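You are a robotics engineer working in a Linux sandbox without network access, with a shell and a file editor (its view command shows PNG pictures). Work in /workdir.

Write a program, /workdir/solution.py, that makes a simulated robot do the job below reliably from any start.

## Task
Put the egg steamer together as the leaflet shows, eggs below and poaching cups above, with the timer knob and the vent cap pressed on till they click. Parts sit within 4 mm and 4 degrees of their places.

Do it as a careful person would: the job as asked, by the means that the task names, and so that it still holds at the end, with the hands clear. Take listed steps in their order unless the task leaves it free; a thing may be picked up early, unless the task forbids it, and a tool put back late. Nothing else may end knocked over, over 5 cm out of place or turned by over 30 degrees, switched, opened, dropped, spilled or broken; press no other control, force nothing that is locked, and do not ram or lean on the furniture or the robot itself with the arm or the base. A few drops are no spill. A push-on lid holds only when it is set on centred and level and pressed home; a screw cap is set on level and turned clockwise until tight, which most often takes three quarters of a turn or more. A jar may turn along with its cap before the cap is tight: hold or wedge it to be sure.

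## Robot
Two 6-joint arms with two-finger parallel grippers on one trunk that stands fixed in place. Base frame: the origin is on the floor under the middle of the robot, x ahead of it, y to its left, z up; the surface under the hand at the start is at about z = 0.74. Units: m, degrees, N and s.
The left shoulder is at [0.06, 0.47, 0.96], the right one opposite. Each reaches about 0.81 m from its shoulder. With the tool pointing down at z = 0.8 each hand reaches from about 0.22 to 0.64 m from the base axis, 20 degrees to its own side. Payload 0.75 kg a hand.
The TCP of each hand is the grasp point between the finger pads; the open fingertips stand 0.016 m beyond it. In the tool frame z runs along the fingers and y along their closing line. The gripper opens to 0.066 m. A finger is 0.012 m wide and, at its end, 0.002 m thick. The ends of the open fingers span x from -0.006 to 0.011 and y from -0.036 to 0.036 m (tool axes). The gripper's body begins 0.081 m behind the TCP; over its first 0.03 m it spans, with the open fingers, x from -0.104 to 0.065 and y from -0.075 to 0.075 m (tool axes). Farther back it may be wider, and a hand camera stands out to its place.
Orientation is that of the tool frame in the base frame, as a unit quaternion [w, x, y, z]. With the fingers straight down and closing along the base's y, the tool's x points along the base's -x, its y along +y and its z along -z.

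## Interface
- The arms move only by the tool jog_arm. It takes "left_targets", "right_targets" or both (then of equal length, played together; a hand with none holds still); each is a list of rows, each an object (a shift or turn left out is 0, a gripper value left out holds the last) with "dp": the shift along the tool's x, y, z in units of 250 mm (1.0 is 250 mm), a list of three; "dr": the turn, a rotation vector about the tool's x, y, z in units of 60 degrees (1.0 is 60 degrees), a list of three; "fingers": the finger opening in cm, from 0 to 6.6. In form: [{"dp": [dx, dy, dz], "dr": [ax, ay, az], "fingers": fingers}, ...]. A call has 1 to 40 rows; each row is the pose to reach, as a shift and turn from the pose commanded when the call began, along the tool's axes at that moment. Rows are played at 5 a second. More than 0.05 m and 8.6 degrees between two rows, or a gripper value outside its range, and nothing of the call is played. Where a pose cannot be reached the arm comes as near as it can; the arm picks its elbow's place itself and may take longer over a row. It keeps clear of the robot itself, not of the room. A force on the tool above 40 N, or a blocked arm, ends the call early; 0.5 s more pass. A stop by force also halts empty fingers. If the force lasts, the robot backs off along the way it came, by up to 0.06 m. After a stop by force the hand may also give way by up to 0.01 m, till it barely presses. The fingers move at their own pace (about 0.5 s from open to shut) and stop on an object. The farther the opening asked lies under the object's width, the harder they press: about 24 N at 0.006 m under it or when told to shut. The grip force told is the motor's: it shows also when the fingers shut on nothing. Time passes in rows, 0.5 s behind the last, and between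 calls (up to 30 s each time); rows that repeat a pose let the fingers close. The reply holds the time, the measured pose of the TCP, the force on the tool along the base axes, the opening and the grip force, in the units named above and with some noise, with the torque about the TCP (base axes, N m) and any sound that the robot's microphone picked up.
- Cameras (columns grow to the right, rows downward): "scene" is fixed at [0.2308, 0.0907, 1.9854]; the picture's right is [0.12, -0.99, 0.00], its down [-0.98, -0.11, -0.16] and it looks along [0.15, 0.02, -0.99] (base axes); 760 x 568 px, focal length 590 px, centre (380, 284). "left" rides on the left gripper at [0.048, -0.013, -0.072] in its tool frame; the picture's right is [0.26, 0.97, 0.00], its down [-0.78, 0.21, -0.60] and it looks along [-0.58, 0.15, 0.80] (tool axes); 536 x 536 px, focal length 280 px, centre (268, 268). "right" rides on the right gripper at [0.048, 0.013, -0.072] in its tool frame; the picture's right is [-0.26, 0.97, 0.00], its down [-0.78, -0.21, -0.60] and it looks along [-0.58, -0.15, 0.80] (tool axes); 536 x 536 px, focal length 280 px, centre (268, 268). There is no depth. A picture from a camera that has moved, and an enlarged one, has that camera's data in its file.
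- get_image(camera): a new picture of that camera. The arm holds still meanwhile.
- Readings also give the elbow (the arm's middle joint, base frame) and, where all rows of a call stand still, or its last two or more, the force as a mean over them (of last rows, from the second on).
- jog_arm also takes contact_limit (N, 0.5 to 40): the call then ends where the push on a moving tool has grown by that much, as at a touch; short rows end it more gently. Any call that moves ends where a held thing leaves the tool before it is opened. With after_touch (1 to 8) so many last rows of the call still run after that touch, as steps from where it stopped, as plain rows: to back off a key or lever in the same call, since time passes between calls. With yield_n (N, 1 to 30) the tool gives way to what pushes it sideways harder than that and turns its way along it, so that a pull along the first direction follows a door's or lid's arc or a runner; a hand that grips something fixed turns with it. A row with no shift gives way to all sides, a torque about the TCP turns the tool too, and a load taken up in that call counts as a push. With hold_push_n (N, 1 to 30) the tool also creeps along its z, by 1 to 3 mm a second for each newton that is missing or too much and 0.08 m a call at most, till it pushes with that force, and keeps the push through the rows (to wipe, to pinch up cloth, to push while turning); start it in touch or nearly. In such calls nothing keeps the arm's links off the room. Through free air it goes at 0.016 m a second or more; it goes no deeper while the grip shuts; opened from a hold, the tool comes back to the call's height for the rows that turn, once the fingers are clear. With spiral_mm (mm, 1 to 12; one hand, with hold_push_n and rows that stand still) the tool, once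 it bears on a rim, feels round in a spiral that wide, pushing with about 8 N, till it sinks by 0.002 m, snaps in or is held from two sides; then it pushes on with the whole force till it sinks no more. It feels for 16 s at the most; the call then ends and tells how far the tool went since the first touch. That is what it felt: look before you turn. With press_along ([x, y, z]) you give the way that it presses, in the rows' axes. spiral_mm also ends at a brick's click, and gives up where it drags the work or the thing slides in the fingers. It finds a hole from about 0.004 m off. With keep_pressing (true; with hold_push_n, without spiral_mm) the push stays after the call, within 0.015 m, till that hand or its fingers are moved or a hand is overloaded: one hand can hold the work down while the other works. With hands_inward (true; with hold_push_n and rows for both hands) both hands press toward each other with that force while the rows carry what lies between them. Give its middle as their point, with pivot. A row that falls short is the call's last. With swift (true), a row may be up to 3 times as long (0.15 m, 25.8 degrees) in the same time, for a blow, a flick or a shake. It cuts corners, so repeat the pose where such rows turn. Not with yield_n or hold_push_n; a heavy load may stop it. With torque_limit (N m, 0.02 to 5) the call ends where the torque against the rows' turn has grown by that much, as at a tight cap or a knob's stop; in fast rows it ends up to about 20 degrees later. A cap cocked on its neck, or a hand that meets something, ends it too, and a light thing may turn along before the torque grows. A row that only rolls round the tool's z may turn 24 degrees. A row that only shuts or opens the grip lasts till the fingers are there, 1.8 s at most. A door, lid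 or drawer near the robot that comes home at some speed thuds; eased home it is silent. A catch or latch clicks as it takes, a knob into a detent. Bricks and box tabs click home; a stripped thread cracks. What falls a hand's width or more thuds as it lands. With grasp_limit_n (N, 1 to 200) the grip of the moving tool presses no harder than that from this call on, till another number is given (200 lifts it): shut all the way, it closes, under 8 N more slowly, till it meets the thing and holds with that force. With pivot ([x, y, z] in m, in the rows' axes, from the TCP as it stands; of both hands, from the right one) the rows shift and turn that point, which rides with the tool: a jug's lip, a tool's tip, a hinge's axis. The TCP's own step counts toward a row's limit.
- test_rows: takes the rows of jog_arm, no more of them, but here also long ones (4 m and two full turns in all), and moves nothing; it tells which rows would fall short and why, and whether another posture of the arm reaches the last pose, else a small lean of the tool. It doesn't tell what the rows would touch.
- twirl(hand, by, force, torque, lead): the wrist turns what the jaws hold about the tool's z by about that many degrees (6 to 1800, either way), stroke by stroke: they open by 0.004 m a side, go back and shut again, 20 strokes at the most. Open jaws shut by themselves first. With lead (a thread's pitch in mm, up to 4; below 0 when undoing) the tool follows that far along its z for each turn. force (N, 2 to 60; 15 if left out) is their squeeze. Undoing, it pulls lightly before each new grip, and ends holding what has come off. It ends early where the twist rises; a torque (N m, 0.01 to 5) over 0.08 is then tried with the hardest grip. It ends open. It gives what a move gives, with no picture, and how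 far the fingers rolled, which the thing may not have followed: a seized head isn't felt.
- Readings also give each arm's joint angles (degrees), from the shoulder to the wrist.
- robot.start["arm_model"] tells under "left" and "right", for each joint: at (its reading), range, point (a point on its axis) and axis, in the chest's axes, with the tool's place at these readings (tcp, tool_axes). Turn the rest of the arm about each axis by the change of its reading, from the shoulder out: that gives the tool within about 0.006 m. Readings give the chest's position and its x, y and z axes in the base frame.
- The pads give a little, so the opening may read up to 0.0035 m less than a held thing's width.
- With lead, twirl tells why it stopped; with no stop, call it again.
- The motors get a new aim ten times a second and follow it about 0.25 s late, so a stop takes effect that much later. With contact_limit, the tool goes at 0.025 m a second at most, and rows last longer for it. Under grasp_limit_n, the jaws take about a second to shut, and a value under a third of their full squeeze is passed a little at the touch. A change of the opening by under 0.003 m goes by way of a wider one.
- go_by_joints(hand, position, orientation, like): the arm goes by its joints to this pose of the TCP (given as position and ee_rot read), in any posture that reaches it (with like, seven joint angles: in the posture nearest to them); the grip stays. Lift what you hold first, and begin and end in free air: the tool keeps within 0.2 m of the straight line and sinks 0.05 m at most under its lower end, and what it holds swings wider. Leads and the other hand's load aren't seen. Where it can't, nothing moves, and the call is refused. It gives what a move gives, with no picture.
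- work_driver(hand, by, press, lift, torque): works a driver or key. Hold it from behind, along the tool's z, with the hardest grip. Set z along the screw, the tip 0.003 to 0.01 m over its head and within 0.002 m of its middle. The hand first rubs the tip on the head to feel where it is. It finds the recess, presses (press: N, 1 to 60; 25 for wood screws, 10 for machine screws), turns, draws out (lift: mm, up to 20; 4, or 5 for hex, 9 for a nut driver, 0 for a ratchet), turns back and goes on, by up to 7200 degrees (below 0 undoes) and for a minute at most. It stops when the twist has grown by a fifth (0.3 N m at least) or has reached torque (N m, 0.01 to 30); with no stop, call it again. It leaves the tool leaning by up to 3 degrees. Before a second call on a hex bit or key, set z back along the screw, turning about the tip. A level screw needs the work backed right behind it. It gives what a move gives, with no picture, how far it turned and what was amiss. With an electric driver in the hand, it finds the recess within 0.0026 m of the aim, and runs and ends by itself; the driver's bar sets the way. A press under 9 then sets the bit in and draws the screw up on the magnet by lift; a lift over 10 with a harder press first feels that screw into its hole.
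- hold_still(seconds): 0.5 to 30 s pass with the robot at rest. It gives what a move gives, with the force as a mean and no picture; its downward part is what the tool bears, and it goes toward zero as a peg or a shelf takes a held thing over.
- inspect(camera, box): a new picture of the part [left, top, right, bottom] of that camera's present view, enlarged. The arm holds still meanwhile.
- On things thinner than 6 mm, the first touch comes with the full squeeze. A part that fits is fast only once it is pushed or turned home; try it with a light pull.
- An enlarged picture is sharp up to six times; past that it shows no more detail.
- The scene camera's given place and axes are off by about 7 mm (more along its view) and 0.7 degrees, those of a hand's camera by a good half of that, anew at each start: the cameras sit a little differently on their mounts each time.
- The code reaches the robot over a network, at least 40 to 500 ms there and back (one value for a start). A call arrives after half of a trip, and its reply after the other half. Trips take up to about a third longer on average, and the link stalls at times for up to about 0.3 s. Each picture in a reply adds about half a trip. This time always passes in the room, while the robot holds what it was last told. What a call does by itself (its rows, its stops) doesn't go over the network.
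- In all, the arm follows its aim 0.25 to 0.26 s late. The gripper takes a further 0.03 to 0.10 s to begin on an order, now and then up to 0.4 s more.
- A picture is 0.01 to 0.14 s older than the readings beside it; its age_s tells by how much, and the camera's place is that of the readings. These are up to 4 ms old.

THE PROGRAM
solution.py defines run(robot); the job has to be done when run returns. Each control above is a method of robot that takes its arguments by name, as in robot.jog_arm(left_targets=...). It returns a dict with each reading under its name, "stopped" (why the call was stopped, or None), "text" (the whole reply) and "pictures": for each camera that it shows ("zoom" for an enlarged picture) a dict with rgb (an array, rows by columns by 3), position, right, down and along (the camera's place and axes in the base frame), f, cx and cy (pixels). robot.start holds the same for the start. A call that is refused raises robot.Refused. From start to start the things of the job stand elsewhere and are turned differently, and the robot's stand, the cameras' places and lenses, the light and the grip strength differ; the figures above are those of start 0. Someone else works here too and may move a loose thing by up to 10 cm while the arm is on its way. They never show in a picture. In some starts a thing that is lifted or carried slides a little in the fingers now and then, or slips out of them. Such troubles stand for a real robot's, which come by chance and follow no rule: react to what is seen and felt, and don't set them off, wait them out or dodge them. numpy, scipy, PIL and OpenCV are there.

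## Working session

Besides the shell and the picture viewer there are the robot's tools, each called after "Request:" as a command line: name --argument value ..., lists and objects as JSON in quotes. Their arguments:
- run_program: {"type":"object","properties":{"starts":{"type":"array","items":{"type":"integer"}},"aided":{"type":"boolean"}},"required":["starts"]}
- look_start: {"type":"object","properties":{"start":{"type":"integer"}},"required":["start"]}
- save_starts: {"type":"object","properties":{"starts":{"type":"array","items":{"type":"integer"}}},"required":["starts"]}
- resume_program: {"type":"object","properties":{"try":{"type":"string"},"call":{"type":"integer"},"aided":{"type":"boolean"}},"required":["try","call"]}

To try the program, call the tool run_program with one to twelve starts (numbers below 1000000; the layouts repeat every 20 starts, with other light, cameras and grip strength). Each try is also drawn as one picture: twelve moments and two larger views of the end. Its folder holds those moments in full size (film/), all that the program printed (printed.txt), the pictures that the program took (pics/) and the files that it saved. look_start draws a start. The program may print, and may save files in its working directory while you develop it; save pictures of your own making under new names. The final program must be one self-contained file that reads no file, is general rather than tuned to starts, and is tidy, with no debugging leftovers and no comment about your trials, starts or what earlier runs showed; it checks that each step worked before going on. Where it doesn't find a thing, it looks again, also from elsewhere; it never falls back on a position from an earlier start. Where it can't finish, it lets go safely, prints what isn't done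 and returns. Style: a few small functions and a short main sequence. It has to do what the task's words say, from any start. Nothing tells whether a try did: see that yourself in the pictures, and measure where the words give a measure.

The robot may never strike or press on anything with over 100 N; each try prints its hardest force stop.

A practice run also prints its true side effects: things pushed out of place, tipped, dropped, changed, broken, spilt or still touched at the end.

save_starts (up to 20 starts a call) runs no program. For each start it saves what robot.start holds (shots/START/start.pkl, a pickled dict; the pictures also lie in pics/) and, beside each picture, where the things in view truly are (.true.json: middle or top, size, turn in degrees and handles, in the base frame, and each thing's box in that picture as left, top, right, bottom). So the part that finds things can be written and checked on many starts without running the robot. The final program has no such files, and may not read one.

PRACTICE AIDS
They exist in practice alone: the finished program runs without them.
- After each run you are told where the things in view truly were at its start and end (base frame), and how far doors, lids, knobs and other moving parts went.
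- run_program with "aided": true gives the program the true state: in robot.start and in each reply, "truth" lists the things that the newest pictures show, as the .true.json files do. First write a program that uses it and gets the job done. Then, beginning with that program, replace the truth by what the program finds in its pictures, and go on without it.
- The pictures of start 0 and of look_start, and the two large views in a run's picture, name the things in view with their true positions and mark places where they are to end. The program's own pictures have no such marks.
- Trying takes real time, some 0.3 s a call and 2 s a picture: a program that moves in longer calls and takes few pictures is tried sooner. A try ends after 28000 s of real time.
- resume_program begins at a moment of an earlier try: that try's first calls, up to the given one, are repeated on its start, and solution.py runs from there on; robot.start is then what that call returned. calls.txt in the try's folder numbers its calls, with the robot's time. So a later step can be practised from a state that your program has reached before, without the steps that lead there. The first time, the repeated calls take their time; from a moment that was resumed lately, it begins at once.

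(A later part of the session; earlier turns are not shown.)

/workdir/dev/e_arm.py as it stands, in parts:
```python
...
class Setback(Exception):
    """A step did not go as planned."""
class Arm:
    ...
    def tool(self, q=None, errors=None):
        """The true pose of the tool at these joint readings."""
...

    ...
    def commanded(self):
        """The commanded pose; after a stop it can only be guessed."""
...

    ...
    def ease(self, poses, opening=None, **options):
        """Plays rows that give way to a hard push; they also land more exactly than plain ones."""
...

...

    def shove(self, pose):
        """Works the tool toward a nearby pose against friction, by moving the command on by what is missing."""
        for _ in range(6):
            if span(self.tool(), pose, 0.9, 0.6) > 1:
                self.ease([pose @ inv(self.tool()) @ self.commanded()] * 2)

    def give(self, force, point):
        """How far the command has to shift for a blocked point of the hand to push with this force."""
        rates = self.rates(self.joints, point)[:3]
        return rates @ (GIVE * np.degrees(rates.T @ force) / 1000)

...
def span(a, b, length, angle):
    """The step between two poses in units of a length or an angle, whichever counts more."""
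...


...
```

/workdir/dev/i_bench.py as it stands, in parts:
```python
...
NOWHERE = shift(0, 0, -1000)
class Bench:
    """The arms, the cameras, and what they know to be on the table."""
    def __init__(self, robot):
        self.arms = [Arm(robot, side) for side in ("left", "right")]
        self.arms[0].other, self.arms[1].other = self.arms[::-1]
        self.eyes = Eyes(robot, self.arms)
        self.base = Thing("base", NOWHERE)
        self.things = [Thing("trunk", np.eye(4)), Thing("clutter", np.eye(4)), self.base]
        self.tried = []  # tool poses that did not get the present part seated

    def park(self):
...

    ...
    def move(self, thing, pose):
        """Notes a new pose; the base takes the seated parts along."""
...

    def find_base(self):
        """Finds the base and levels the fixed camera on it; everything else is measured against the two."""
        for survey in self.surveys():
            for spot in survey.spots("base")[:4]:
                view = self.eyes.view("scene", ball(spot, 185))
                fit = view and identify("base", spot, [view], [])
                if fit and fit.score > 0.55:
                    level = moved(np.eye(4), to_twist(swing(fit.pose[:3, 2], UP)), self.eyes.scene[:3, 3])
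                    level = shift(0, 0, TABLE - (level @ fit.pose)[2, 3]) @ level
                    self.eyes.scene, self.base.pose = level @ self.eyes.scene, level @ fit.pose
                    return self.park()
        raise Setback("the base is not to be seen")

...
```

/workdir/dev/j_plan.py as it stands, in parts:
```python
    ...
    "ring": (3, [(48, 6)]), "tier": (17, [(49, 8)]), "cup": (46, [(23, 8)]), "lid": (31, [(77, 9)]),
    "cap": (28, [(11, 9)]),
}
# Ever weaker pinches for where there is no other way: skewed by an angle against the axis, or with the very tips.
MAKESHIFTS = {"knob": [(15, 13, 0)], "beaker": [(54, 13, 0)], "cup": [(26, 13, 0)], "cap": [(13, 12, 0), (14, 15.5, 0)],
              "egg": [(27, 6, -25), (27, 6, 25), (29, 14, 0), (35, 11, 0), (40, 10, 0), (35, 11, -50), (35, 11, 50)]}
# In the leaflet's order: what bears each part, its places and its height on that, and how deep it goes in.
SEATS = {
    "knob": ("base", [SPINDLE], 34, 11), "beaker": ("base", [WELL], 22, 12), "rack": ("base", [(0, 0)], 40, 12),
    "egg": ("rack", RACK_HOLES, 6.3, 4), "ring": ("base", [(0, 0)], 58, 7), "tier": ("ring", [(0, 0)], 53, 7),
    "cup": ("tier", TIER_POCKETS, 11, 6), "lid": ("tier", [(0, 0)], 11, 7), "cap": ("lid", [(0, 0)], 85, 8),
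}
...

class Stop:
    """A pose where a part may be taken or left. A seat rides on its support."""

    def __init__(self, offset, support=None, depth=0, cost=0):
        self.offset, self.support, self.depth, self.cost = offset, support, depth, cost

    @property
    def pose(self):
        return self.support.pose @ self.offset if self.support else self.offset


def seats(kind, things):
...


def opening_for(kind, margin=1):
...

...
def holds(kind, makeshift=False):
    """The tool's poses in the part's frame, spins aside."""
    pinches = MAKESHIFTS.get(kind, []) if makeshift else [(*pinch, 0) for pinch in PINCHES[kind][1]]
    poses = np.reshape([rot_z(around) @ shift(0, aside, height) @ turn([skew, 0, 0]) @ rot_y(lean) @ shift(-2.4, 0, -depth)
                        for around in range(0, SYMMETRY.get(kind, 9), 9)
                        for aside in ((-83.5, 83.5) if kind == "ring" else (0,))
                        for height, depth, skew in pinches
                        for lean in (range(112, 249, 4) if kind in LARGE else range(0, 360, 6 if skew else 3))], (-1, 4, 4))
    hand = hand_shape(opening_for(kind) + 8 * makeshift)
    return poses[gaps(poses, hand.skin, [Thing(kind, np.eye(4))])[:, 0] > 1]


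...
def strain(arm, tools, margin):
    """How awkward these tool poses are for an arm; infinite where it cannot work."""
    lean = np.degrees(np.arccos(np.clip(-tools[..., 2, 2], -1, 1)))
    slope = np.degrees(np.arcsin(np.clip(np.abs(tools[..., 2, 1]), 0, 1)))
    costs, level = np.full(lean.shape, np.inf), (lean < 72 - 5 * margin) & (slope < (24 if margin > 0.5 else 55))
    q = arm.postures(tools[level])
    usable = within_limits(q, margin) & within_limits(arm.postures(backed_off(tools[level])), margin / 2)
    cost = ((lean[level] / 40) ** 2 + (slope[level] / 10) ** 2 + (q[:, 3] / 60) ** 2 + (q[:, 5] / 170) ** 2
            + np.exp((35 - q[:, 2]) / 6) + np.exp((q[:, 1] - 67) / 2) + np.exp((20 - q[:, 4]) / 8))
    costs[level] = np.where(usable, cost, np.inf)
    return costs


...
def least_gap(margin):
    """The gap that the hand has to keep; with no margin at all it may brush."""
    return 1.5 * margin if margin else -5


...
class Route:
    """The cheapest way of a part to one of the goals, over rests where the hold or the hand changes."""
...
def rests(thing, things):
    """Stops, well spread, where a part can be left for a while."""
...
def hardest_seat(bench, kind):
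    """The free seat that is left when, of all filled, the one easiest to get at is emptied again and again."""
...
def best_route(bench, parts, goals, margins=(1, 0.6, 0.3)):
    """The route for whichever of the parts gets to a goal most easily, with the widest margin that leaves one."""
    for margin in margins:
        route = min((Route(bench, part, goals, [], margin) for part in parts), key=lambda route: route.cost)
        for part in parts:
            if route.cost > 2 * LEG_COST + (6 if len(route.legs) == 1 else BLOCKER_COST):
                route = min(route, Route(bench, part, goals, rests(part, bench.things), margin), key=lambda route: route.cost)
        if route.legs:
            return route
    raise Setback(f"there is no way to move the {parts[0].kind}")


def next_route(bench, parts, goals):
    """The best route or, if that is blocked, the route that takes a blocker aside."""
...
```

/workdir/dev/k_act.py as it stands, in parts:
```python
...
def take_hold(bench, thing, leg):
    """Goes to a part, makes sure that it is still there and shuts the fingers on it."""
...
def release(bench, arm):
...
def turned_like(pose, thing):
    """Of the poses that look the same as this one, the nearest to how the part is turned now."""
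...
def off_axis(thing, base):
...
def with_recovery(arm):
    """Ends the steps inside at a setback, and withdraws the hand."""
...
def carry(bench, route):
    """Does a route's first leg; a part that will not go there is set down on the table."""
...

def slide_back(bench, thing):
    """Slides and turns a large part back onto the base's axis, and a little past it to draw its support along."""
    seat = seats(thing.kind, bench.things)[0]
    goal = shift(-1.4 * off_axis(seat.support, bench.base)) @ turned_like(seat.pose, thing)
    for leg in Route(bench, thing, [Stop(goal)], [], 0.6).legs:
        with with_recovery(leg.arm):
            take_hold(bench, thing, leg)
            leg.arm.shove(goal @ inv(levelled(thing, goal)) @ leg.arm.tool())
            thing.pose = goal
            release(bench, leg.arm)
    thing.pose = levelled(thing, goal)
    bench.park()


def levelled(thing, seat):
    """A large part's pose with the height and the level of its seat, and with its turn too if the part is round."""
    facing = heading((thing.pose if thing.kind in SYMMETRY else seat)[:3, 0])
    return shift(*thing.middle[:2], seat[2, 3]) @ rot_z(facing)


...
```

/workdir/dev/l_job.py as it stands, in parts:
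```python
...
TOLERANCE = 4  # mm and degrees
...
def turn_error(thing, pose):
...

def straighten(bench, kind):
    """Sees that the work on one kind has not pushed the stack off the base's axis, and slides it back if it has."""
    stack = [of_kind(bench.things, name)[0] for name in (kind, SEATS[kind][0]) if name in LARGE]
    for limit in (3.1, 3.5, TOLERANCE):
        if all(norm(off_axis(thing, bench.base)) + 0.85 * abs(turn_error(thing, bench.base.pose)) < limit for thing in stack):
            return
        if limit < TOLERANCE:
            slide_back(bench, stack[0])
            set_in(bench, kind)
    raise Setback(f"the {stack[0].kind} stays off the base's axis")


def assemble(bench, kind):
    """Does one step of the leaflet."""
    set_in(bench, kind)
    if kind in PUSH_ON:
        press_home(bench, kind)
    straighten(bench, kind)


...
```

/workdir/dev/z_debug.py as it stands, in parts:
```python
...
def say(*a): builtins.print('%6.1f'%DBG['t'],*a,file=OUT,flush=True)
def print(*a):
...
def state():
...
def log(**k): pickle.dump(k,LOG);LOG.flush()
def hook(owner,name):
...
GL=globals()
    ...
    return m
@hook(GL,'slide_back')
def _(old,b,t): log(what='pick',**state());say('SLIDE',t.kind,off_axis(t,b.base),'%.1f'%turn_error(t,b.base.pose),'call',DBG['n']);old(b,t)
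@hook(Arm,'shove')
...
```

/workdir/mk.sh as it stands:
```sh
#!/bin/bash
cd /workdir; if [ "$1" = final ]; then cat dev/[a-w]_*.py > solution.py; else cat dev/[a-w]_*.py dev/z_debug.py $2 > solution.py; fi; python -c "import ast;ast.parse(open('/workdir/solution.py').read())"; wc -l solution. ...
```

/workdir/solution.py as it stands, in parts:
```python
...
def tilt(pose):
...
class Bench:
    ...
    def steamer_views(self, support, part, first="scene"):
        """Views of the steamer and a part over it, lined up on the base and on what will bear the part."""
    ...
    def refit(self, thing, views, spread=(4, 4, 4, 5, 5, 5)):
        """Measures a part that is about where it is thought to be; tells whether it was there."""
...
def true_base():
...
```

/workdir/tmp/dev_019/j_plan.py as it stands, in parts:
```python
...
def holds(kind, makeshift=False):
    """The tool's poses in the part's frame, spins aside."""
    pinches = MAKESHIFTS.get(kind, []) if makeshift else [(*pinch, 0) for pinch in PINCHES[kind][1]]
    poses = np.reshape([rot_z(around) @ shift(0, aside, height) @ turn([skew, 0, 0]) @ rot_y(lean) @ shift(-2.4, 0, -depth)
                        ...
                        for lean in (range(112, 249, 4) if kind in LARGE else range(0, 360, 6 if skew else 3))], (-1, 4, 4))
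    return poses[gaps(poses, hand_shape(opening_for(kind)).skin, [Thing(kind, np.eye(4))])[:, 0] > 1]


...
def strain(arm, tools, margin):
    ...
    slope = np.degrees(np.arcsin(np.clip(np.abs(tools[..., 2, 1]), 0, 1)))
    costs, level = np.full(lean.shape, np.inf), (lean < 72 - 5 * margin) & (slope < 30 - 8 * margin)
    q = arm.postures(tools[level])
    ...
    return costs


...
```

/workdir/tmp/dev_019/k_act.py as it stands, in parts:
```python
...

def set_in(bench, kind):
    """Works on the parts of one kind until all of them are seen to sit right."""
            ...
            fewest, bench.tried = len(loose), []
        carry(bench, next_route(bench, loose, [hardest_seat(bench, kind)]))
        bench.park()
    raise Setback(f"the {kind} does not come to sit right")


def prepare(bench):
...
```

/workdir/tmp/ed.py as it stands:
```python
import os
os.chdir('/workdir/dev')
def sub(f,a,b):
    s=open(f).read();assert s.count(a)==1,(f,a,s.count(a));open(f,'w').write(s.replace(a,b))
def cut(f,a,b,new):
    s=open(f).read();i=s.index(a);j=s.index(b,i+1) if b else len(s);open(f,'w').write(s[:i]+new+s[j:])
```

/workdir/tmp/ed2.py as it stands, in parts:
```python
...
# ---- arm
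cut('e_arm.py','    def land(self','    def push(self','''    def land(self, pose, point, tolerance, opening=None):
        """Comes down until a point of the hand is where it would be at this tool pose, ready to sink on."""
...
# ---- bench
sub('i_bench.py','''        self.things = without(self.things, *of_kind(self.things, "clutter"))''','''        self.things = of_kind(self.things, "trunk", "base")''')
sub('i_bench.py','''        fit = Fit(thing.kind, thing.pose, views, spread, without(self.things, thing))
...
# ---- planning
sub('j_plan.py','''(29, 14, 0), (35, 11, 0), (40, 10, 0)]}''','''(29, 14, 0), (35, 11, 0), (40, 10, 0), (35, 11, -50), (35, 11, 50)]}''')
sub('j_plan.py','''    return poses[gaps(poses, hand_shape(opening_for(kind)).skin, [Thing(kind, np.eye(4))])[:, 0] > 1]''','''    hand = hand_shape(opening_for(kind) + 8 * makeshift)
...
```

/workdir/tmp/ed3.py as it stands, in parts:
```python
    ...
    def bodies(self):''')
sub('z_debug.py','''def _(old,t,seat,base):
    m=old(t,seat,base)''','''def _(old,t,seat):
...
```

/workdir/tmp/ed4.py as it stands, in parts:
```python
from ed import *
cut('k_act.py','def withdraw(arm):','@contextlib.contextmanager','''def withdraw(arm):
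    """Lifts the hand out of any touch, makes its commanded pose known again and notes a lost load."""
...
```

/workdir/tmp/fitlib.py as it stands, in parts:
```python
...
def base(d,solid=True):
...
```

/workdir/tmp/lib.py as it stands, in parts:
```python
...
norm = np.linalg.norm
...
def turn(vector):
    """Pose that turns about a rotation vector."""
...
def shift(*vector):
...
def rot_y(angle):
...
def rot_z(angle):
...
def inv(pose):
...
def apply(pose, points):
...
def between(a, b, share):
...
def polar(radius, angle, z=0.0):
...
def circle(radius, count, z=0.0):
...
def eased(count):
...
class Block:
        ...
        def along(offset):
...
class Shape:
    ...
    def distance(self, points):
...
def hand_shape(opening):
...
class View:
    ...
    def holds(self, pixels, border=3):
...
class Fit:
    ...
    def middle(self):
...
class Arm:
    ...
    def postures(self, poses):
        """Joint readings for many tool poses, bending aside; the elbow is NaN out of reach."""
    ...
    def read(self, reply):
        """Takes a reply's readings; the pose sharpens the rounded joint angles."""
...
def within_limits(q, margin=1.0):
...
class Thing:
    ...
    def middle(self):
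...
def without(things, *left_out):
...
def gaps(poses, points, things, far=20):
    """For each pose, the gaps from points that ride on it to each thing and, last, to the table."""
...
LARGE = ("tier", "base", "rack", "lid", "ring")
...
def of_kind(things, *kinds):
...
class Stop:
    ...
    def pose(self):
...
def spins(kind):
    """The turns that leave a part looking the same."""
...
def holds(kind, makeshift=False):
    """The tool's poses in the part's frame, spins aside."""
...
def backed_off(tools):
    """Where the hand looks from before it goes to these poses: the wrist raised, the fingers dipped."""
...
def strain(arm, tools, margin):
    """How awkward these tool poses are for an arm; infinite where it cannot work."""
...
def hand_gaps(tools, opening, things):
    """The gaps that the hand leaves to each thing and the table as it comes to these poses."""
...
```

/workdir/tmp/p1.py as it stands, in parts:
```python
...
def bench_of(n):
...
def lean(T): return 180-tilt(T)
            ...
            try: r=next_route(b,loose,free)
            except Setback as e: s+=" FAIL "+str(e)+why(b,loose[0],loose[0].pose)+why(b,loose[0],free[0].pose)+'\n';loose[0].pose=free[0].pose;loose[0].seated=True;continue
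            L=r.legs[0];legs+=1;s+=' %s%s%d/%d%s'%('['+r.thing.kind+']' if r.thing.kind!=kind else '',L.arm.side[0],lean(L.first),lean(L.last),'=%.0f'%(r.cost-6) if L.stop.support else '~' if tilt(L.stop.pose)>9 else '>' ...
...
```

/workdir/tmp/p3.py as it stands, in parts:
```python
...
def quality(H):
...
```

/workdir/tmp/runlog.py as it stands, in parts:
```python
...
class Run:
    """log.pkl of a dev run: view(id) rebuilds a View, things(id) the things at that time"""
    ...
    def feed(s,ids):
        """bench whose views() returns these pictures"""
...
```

```bash
cd /workdir/tmp; cat > p4.py <<'E'
from p1 import *
b=bench_of(30);t=max(of_kind(b.things,'egg'),key=lambda t:t.middle[0]);b.things=without(b.things,*without(of_kind(b.things,'egg','beaker','knob','rack'),t));oth=without(b.things,t);names=[x.kind for x in oth]+['T'];a=b.arms[0]
H=holds('egg',True);sk=np.degrees(np.arcsin(np.abs(H[:,2,1]))).round();print(len(H),collections.Counter(sk))
H=np.array([shift(0,0,35)@turn([s,0,0])@rot_y(l)@shift(-2.4,0,-11) for s in(-50,50) for l in range(0,360,6)])
for o in (56,60,64): print(o,gaps(H,hand_shape(o).skin,[Thing('egg',np.eye(4))])[::5,0])
T=(t.pose@spins('egg')@H[:,None]).reshape(-1,4,4);c=strain(a,T,.3);u=np.isfinite(c);print(u.sum(),within_limits(a.postures(T),.3).sum())
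g=hand_gaps(T[u],45,oth);i=np.argsort(-g.min(1))[:10]
for k in i: print(g[k].min(),names[g[k].argmin()],hand_gaps(T[u][k:k+1],55,oth).min(),c[u][k],a.postures(T[u][k]),lean(T[u][k]))
E
NOCAT=1 python p4.py
```

```text
480 Counter({np.float64(0.0): 360, np.float64(25.0): 120})
56 [-1.9 -1.9 -2.2 -2.2 -2.9 -2.7 -2.2 -2.6 -2.6 -2.2 -2.2 -1.9 -1.9 -1.9 -2.2 -2.2 -2.9 -2.7 -2.2 -2.6 -2.6 -2.2 -2.2 -1.9]
60 [ 0.2  0.  -0.4 -0.2 -0.9 -0.6 -0.5 -0.7 -0.7 -0.2 -0.4  0.   0.2  0.  -0.4 -0.2 -0.9 -0.6 -0.5 -0.7 -0.7 -0.2 -0.4  0. ]
64 [2.  2.  1.4 1.7 1.  1.1 1.4 1.1 1.1 1.7 1.4 1.9 2.  2.  1.4 1.7 1.  1.1 1.4 1.1 1.1 1.7 1.4 1.9]
104 106
2.0 base 2.0 30.007645094322438 [-31.4  68.6  43.4 -37.2  21.8 149.1] 52.72130585610509
0.4000000059604645 base 0.4000000059604645 29.870923354034705 [-31.6  69.3  40.6 -27.9  24.1 -45.6] 50.99540933245862
-0.4000000059604645 base -0.4000000059604645 29.771451738973322 [-32.   68.9  41.8 -27.8  23.3 134.2] 50.99540933245862
-0.6000000238418579 base -0.6000000238418579 30.16845449094303 [-32.   69.6  39.4 -21.7  25.4 -57.3] 49.7246592222632
-1.399999976158142 base -1.399999976158142 29.355825259229114 [-32.9  67.3  47.  -23.3  14.2 -45. ] 54.86202353783811
-1.8000000715255737 base -1.8000000715255737 30.303479412077415 [-30.3  69.   43.5 -48.6  21.9 -14.2] 54.85692480424602
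-3.0 base -3.0 30.712747555396835 [-30.6  68.5  44.9 -49.9  21.  166.9] 54.85692480424605
-3.4000000953674316 base -3.4000000953674316 28.73173514949724 [-33.6  67.8  44.9  -9.3  17.4 -64.3] 52.73434360798494
-3.4000000953674316 base -3.4000000953674316 29.938612141643233 [-33.4  67.1  47.8 -22.6  13.6 134.1] 54.86202353783811
-3.799999952316284 base -3.799999952316284 29.854283046023724 [-31.   69.1  42.1 -36.7  22.7 -31.3] 52.72130585610509
```

```bash
cd /workdir/tmp; cat > p5.py <<'E'
exec(open('p3.py').read().split('for h,depth')[0])
for h,depth in ((28,12),(28,14),(28,16),(28,18)):
    s=''
    for skew in (40,45,50,55,60,65):
        H=np.array([rot_z(sp)@shift(0,0,h)@turn([sk,0,0])@rot_y(l)@shift(-2.4,0,-depth) for sk in(skew,-skew) for sp in range(0,360,9) for l in range(90,271,6)]);T=t.pose@H
        u=within_limits(a.postures(T),.3)&within_limits(a.postures(backed_off(T)),.15);w=quality(H[u][0])[1];g=hand_gaps(T[u],round(w)+5,oth);i=g.min(1).argmax();s+=' | %d: %4.1f/%4.1f %s a%2.0f w%.0f'%(skew,g[i].min(),np.sort(g.min(1))[-3],names[g[i].argmin()],*quality(H[u][i]))
    print(h,depth,s)
E
NOCAT=1 python p5.py
```

```text
28 12  | 40: -6.2/-13.2 base a17 w48 | 45: -2.4/-6.4 base a17 w49 | 50:  0.4/-3.0 base a17 w51 | 55: -2.0/-3.4 base a16 w52 | 60: -2.2/-4.0 base a15 w53 | 65: -4.7/-6.6 T a14 w54
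28 14  | 40: -5.0/-6.4 base a19 w48 | 45:  0.8/-2.0 base a21 w49 | 50:  1.4/-2.0 base a20 w50 | 55:  1.4/-2.2 base a19 w52 | 60: -1.8/-2.6 base a16 w53 | 65: -4.8/-6.0 base a14 w54
28 16  | 40: -0.2/-3.5 base a23 w48 | 45:  0.4/-1.6 base a23 w49 | 50:  1.4/-1.8 base a23 w50 | 55:  3.6/-0.6 T a22 w51 | 60: -1.4/-2.4 base a19 w53 | 65: -4.4/-5.7 base a17 w54
28 18  | 40:  1.2/-2.2 base a26 w47 | 45:  0.4/-1.4 base a24 w48 | 50:  1.4/-1.6 base a24 w50 | 55:  4.8/ 0.6 T a25 w51 | 60:  2.9/-2.2 T a24 w52 | 65: -3.6/-5.2 base a21 w53
```

```bash
cd /workdir/tmp; cat > p5.py <<'E'
exec(open('p3.py').read().split('for h,depth')[0])
for h,depth in ((29,14),(32,14),(35,13),(35,15),(38,13)):
  for skew in (0,12,25):
    s=''
    for step in (9,3):
        H=np.array([rot_z(sp)@shift(0,0,h)@turn([sk,0,0])@rot_y(l)@shift(-2.4,0,-depth) for sk in(skew,-skew) for sp in range(0,360,step) for l in list(range(114,150,3))+list(range(210,250,3))]);T=t.pose@H
        u=within_limits(a.postures(T),.2)&within_limits(a.postures(backed_off(T)),.15);w=quality(H[u][0])[1];g=hand_gaps(T[u],round(w)+5,oth);i=g.min(1).argmax()
        sk=hand_shape(round(w)+5).skin;p=sk[b.base.shape.distance(apply(inv(b.base.pose)@T[u][i],sk)).argmin()]
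        s+=' | %4.1f/%4.1f %s a%2.0f w%.0f %s q%s'%(g[i].min(),np.sort(g.min(1))[-3],names[g[i].argmin()],*quality(H[u][i]),p.round(),a.postures(T[u][i]).round())
    print(h,depth,skew,re.sub(r'\.? +',' ',s))
E
NOCAT=1 python p5.py
```

```text
29 14 0  | -6.0/-6.2 base a 2 w42 [ 12 -45 -33.] q[-30 70 42 -43 25 48.] | -6.0/-6.2 base a 1 w43 [-20 40 -33.] q[ -31 69 41 -30 26 -146.]
29 14 12  | -4.8/-6.0 base a 7 w43 [ 67 -13 -68.] q[-33 69 42 -19 22 4.] | -2.4/-5.0 base a 8 w43 [ 67 13 -80.] q[-34 70 38 -3 27 -16.]
29 14 25  | -4.6/-7.0 base a16 w45 [ 67 0 -68.] q[-30 70 42 -49 24 23.] | -3.8/-4.6 base a14 w45 [ 67 0 -93.] q[-31 69 41 -33 24 4.]
32 14 0  | -4.8/-5.8 base a 5 w42 [ 19 -39 -33.] q[-33 69 41 -16 24 15.] | -4.8/-5.0 base a 5 w42 [ 19 -39 -33.] q[-33 69 41 -16 24 15.]
32 14 12  | -4.4/-5.6 base a10 w43 [ 67 -26 -68.] q[-30 69 43 -45 24 35.] | -2.2/-3.4 base a10 w43 [ 67 26 -93.] q[-36 70 38 10 28 -33.]
32 14 25  | -4.6/-6.4 base a17 w45 [ 67 0 -68.] q[-30 69 43 -48 25 23.] | -1.6/-4.6 base a17 w45 [ 67 13 -68.] q[-31 69 42 -33 24 4.]
35 13 0  | -4.8/-4.8 base a 6 w42 [-14 45 -33.] q[ -30 70 39 -34 29 -141.] | -4.8/-4.8 base a 6 w42 [-14 45 -33.] q[ -30 70 39 -34 29 -141.]
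35 13 12  | -3.2/-5.6 base a12 w43 [ 67 -26 -93.] q[-30 69 43 -45 24 35.] | -2.0/-2.4 base a13 w43 [ 19 -40 -33.] q[-32 69 41 -26 24 12.]
35 13 25  | -3.4/-4.6 base a18 w44 [ 67 26 -68.] q[-36 70 38 17 28 -59.] | -1.6/-3.4 base a17 w44 [ 67 13 -68.] q[-31 69 41 -33 25 4.]
35 15 0  | -2.0/-3.6 base a11 w41 [ 17 -42 -26.] q[-33 70 36 -12 30 12.] | -2.4/-2.4 base a11 w41 [ 17 -42 -26.] q[-33 70 36 -12 30 12.]
35 15 12  | -2.0/-3.4 base a15 w42 [ 53 -26 -68.] q[-30 70 39 -37 29 27.] | -2.0/-2.2 base a15 w42 [ 53 -26 -68.] q[-30 70 39 -37 29 27.]
35 15 25  | -2.2/-4.4 base a22 w44 [ 40 26 -68.] q[-36 69 40 17 27 -59.] | -1.6/-2.2 base a22 w44 [ 67 0 -80.] q[-31 68 42 -33 24 4.]
38 13 0  | -2.5/-4.4 base a10 w41 [ 19 -39 -33.] q[-33 68 41 -15 24 15.] | -2.4/-2.5 base a10 w41 [ 19 -39 -33.] q[-35 68 41 1 24 -5.]
38 13 12  | -2.4/-3.6 base a15 w42 [ 67 -13 -68.] q[-30 68 43 -44 24 34.] | -1.8/-2.4 base a15 w42 [ 67 -13 -80.] q[-32 68 41 -26 24 12.]
38 13 25  | -0.4/-4.6 base a23 w44 [ 67 26 -68.] q[-36 69 38 17 28 -59.] | -0.4/-1.6 base a23 w44 [ 67 26 -68.] q[-36 69 38 17 28 -59.]
```

```bash
cd /workdir/tmp; cat > ed5.py <<'E'
from ed import *
sub('j_plan.py',', (35, 11, -50), (35, 11, 50)]}',']}')
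sub('j_plan.py','''    hand = hand_shape(opening_for(kind) + 8 * makeshift)
    return poses[gaps(poses, hand.skin, [Thing(kind, np.eye(4))])[:, 0] > 1]''','''    return poses[gaps(poses, hand_shape(opening_for(kind)).skin, [Thing(kind, np.eye(4))])[:, 0] > 1]''')
sub('j_plan.py','''(slope < (24 if margin > 0.5 else 55))''','''(slope < 30 - 8 * margin)''')
sub('j_plan.py','if margin else -5','if margin else -1.8')
sub('j_plan.py','''    "cap": (28, [(11, 9)]),
}''','''    "cap": (28, [(11, 9)]), "base": (5, [(63, 12)]),
}
WALLS = {"ring": (-83.5, 83.5), "base": (-88.6, 88.6)}  # these are pinched so far from their axis''')
sub('j_plan.py','((-83.5, 83.5) if kind == "ring" else (0,))','WALLS.get(kind, [0])')
sub('j_plan.py','''class Stop:''','''class NoWay(Setback):
    """No hand can take a part where it has to go."""


class Stop:''')
sub('j_plan.py','raise Setback(f"there is no way to move','raise NoWay(f"there is no way to move')
cut('e_arm.py','    def shove(self','    def give(self','''    def shove(self, pose):
        """Works the tool toward a nearby pose against friction, by moving the command on by what is missing."""
        for _ in range(7):
            missing = span(self.tool(), pose, 0.9, 0.6)
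            if missing > 1:
                start, end = self.commanded(), pose @ inv(self.tool()) @ self.commanded()
                self.ease([between(start, end, share) for share in eased(int(missing / 3) + 1)] + [end])

''')
cut('k_act.py','def slide_back(','def levelled(','''def slide(bench, thing, goal):
    """Slides and turns a large part a short way, with all that is on it."""
    for leg in Route(bench, thing, [Stop(thing.pose)], [], 0.6).legs:
        with with_recovery(leg.arm):
            take_hold(bench, thing, leg)
            leg.arm.shove(goal @ inv(levelled(thing, goal)) @ leg.arm.tool())
            bench.move(thing, goal)
            release(bench, leg.arm)
    thing.pose = levelled(thing, goal)
    bench.park()


''')
sub('l_job.py','''        carry(bench, next_route(bench, loose, [hardest_seat(bench, kind)]))
''','''        try:
            carry(bench, next_route(bench, loose, [hardest_seat(bench, kind)]))
        except NoWay:
            make_room(bench, loose[0])
''')
sub('l_job.py','''def set_in(''','''def make_room(bench, part):
    """Slides the base a little from where it first stood, to where it leaves the part the best way to a seat."""
    base, present = bench.base, bench.base.pose
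    neighbours = [thing for thing in without(bench.things, base) if not thing.seated]

    def cost(pose):
        if gaps([pose], base.shape.skin, neighbours)[0, :-1].min() < 6:
            return np.inf
        bench.move(base, pose)
        route = Route(bench, part, [hardest_seat(bench, part.kind)], rests(part, bench.things), 0.6)
        bench.move(base, present)
        return route.cost

    poses = [shift(offset) @ bench.home for offset in circle(30, 8)]
    costs = [cost(pose) for pose in poses]
    if np.isinf(min(costs)):
        raise Setback(f"the {part.kind} is out of reach")
    slide(bench, base, poses[np.argmin(costs)])


def set_in(''')
cut('l_job.py','def straighten(','def assemble(','''def straighten(bench, kind):
    """Sees that the work on one kind has not pushed the stack off the base's axis.

    If it has, the top part is slid back, and a little past the axis to draw its support along.
    """
    base, stack = bench.base, [of_kind(bench.things, name)[0] for name in (kind, SEATS[kind][0]) if name in LARGE]
    for limit in (3.1, 3.5, TOLERANCE):
        if all(norm(off_axis(thing, base)) + 0.85 * abs(turn_error(thing, base.pose)) < limit for thing in stack):
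            return
        if limit < TOLERANCE:
            seat = seats(stack[0].kind, bench.things)[0]
            slide(bench, stack[0], shift(-1.4 * off_axis(seat.support, base)) @ turned_like(seat.pose, stack[0]))
            set_in(bench, kind)
    raise Setback(f"the {stack[0].kind} stays off the base's axis")


''')
sub('i_bench.py','''        self.base = Thing("base", NOWHERE)
''','''        self.base = Thing("base", NOWHERE)
        self.home = NOWHERE  # where the base was first seen
''')
sub('i_bench.py','''                    self.eyes.scene, self.base.pose = level @ self.eyes.scene, level @ fit.pose
''','''                    self.eyes.scene = level @ self.eyes.scene
                    self.base.pose = self.home = level @ fit.pose
''')
sub('z_debug.py','''@hook(GL,'slide_back')
def _(old,b,t): log(what='pick',**state());say('SLIDE',t.kind,off_axis(t,b.base),'%.1f'%turn_error(t,b.base.pose),'call',DBG['n']);old(b,t)''','''@hook(GL,'slide')
def _(old,b,t,g): log(what='pick',**state());say('SLIDE',t.kind,off_axis(t,b.base),'%.1f'%turn_error(t,b.base.pose),'by',(g-t.pose)[:2,3],'call',DBG['n']);old(b,t,g)''')
s=open('/workdir/tmp/p1.py').read()
s=s.replace("""            except Setback as e: s+=" FAIL ""","""            except NoWay as e:
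                if not hasattr(b,'home'):
                    b.home=b.base.pose;b.move=lambda t,p:Bench.move(b,t,p)
                    def sl(b,t,g):
                        r=Route(b,t,[Stop(t.pose)],[],.6);print('slide',(g-t.pose)[:2,3],r.cost,[(L.arm.side,L.first[:3,3],lean(L.first)) for L in r.legs]);b.move(t,g)
                    lib.slide=sl;make_room(b,loose[0]);continue
                s+=" FAIL """)
open('/workdir/tmp/p1.py','w').write(s)
E
python ed5.py; python p1.py 30
```

```text
Traceback (most recent call last):
  File "/workdir/tmp/p1.py", line 36, in <module>
    try: r=next_route(b,loose,free)
           ~~~~~~~~~~^^^^^^^^^^^^^^
  File "/workdir/tmp/lib.py", line 1616, in next_route
    route = best_route(bench, parts, goals)
  File "/workdir/tmp/lib.py", line 1611, in best_route
    raise NoWay(f"there is no way to move the {parts[0].kind}")
lib.NoWay: there is no way to move the egg

During handling of the above exception, another exception occurred:

Traceback (most recent call last):
  File "/workdir/tmp/p1.py", line 42, in <module>
    lib.slide=sl;make_room(b,loose[0]);continue
                 ~~~~~~~~~^^^^^^^^^^^^
  File "/workdir/tmp/lib.py", line 1876, in make_room
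    raise Setback(f"the {part.kind} is out of reach")
lib.Setback: the egg is out of reach
```

```bash
cd /workdir/tmp; cat > p4.py <<'E'
from p1 import *
b=bench_of(30);t=max(of_kind(b.things,'egg'),key=lambda t:t.middle[0]);b.things=without(b.things,*without(of_kind(b.things,'egg','beaker','knob','rack'),t));oth=without(b.things,t);names=[x.kind for x in oth]+['T'];a=b.arms[0]
home=b.base.pose
for r in (30,42):
  for o in circle(r,8):
    b.base.pose=shift(o)@home;nb=without(b.things,b.base);g0=gaps([b.base.pose],b.base.shape.skin,nb)[0,:-1];s='%s %.0f %s'%(o,g0.min(),nb[g0.argmin()].kind)
    for ms in (False,True):
      for m in (.6,.3):
        T=(t.pose@spins('egg')@holds('egg',ms)[:,None]).reshape(-1,4,4);c=strain(a,T,m);u=np.isfinite(c)
        if u.any(): g=hand_gaps(T[u],46,oth);i=g.min(1).argmax();s+=' | %d %.1f %s'%(u.sum(),g[i].min(),names[g[i].argmin()])
        else: s+=' | none'
    print(s)
E
NOCAT=1 python p4.py
```

```text
[30.  0.  0.] 6 egg | 4 -18.8 base | 13 -16.2 T | 103 -6.0 base | 140 -6.0 base
[21.2 21.2  0. ] 14 egg | 4 -18.8 base | 13 -17.6 base | 103 -5.8 base | 140 -5.2 base
[ 0. 30.  0.] 18 tray | 4 -18.8 base | 13 -17.6 base | 103 -2.8 base | 140 -2.8 base
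[-21.2  21.2   0. ] -3 tray | 4 -15.6 base | 13 -12.8 base | 103 -2.6 base | 140 -1.0 base
[-30.   0.   0.] -11 tray | 4 -4.2 base | 13 -3.4 base | 103 4.0 base | 140 7.0 base
[-21.2 -21.2   0. ] -3 tray | 4 -5.4 base | 13 -3.4 base | 103 3.3 base | 140 6.3 base
[ -0. -30.   0.] 19 tray | 4 -7.2 base | 13 -6.2 base | 103 -1.6 base | 140 -1.6 base
[ 21.2 -21.2   0. ] 17 egg | 4 -10.8 base | 13 -10.6 base | 103 -5.4 base | 140 -5.2 base
[42.  0.  0.] -5 egg | 4 -18.8 base | 13 -17.4 base | 103 -6.0 base | 140 -6.0 base
[29.7 29.7  0. ] 6 egg | 4 -18.8 base | 13 -17.6 base | 103 -5.4 base | 140 -5.4 base
[ 0. 42.  0.] 18 tray | 4 -18.8 base | 13 -17.6 base | 103 -5.2 base | 140 -4.4 base
[-29.7  29.7   0. ] -11 tray | 4 -13.2 base | 13 -11.2 base | 103 1.0 base | 140 1.8 base
[-42.   0.   0.] -14 tray | 4 -3.6 base | 13 -2.8 base | 103 9.8 base | 140 9.8 base
[-29.7 -29.7   0. ] -9 tray | 4 -5.0 base | 13 -2.6 base | 103 9.8 base | 140 9.8 base
[ -0. -42.   0.] 19 tray | 4 -6.4 base | 13 -6.4 base | 103 2.4 base | 140 4.6 base
[ 29.7 -29.7   0. ] 11 egg | 4 -11.8 base | 13 -10.4 base | 103 -5.4 base | 140 -5.4 base
```

```bash
cd /workdir/tmp; cat > ed6.py <<'E'
from ed import *
sub('l_job.py','Route(bench, part, [hardest_seat(bench, part.kind)], rests(part, bench.things), 0.6)','Route(bench, part, [Stop(part.pose)], [], 0.3)')
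sub('l_job.py','for offset in circle(30, 8)]','for offset in polar(38, np.arange(90, 271, 15))]')
sub('l_job.py','to where it leaves the part the best way to a seat.','to where it leaves a hand most room at a part.')
E
python ed6.py; python p1.py 30;  NOCAT=1 python -c "
from p1 import *
for n in range(20,40): print(n,bench_of(n).base.pose[:2,3].round(),end='; ')"
```

```text
slide [ -9.8 -36.7] 10.427037568816862 [('left', array([484.3, 111.2, 815. ]), np.float64(5.70088417362058e-07))]
30 16 35  knob: r0/0=4 beaker: r12/12=2 rack: l19/19=3 egg: l6/38=5 r3/30=5 l12/11=3 r15/15=4 l52/53=47(m0.6) SL2 ring: l7/8=2 tier: r24/24=3 cup: r6/36=4 l14/14=3 r20/21=3 r42/42=7 SL2 lid: r27/28=3 cap: r27/27=23 SL10
20 [626. 138.]; 21 [580.  84.]; 22 [527.  24.]; 23 [576. 134.]; 24 [567. -20.]; 25 [577.  86.]; 26 [ 644. -139.]; 27 [576. -17.]; 28 [576.  80.]; 29 [573. -18.]; 30 [509.  26.]; 31 [562. -20.]; 32 [619. 154.]; 33 [580. 129.]; 34 [ 584. -136.]; 35 [ 628. -137.]; 36 [576. -17.]; 37 [573. -23.]; 38 [580.  86.]; 39 [ 568. -118.]; 
```

```bash
cd /workdir/tmp; cat > g3.py <<'E'
from runlog import *
R=Run('019_start22')
for ids in ([328,329,330],[331,332,333]):
    b=R.feed(ids);arm=b.arms[0];t=arm.load;p=t.middle
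    v=b.steamer_views(of_kind(b.things,'rack')[0],t);t0=time.time();print(b.refit(t,v),t.middle-p,tilt(t.pose),time.time()-t0)
E
python g3.py; cat > ../dev/x12.py <<'E'

@hook(GL,'straighten')
def _(old,b,kind):
    if -30<true_base()[1,3]<-10 and kind in('egg','cup','cap') and kind not in DBG:
        DBG[kind]=1;t=of_kind(b.things,SEATS[kind][0])[0];say('PRINT forced test')
        slide(b,t,shift(0,{'egg':0,'cup':2,'cap':5}[kind],0)@t.pose@rot_z({'egg':4.5,'cup':-3.5,'cap':0}[kind]));set_in(b,kind)
    old(b,kind)
E
cd ..; ./mk.sh dev dev/x12.py; python -m pyflakes solution.py 2>/dev/null | head
```

```text
True [  0.9  -0.  -12.6] 2.8662038133556713 1.2833755016326904
True [  1.   -0.2 -12.7] 2.3806339482759835 1.2983086109161377
2117 solution.py
```

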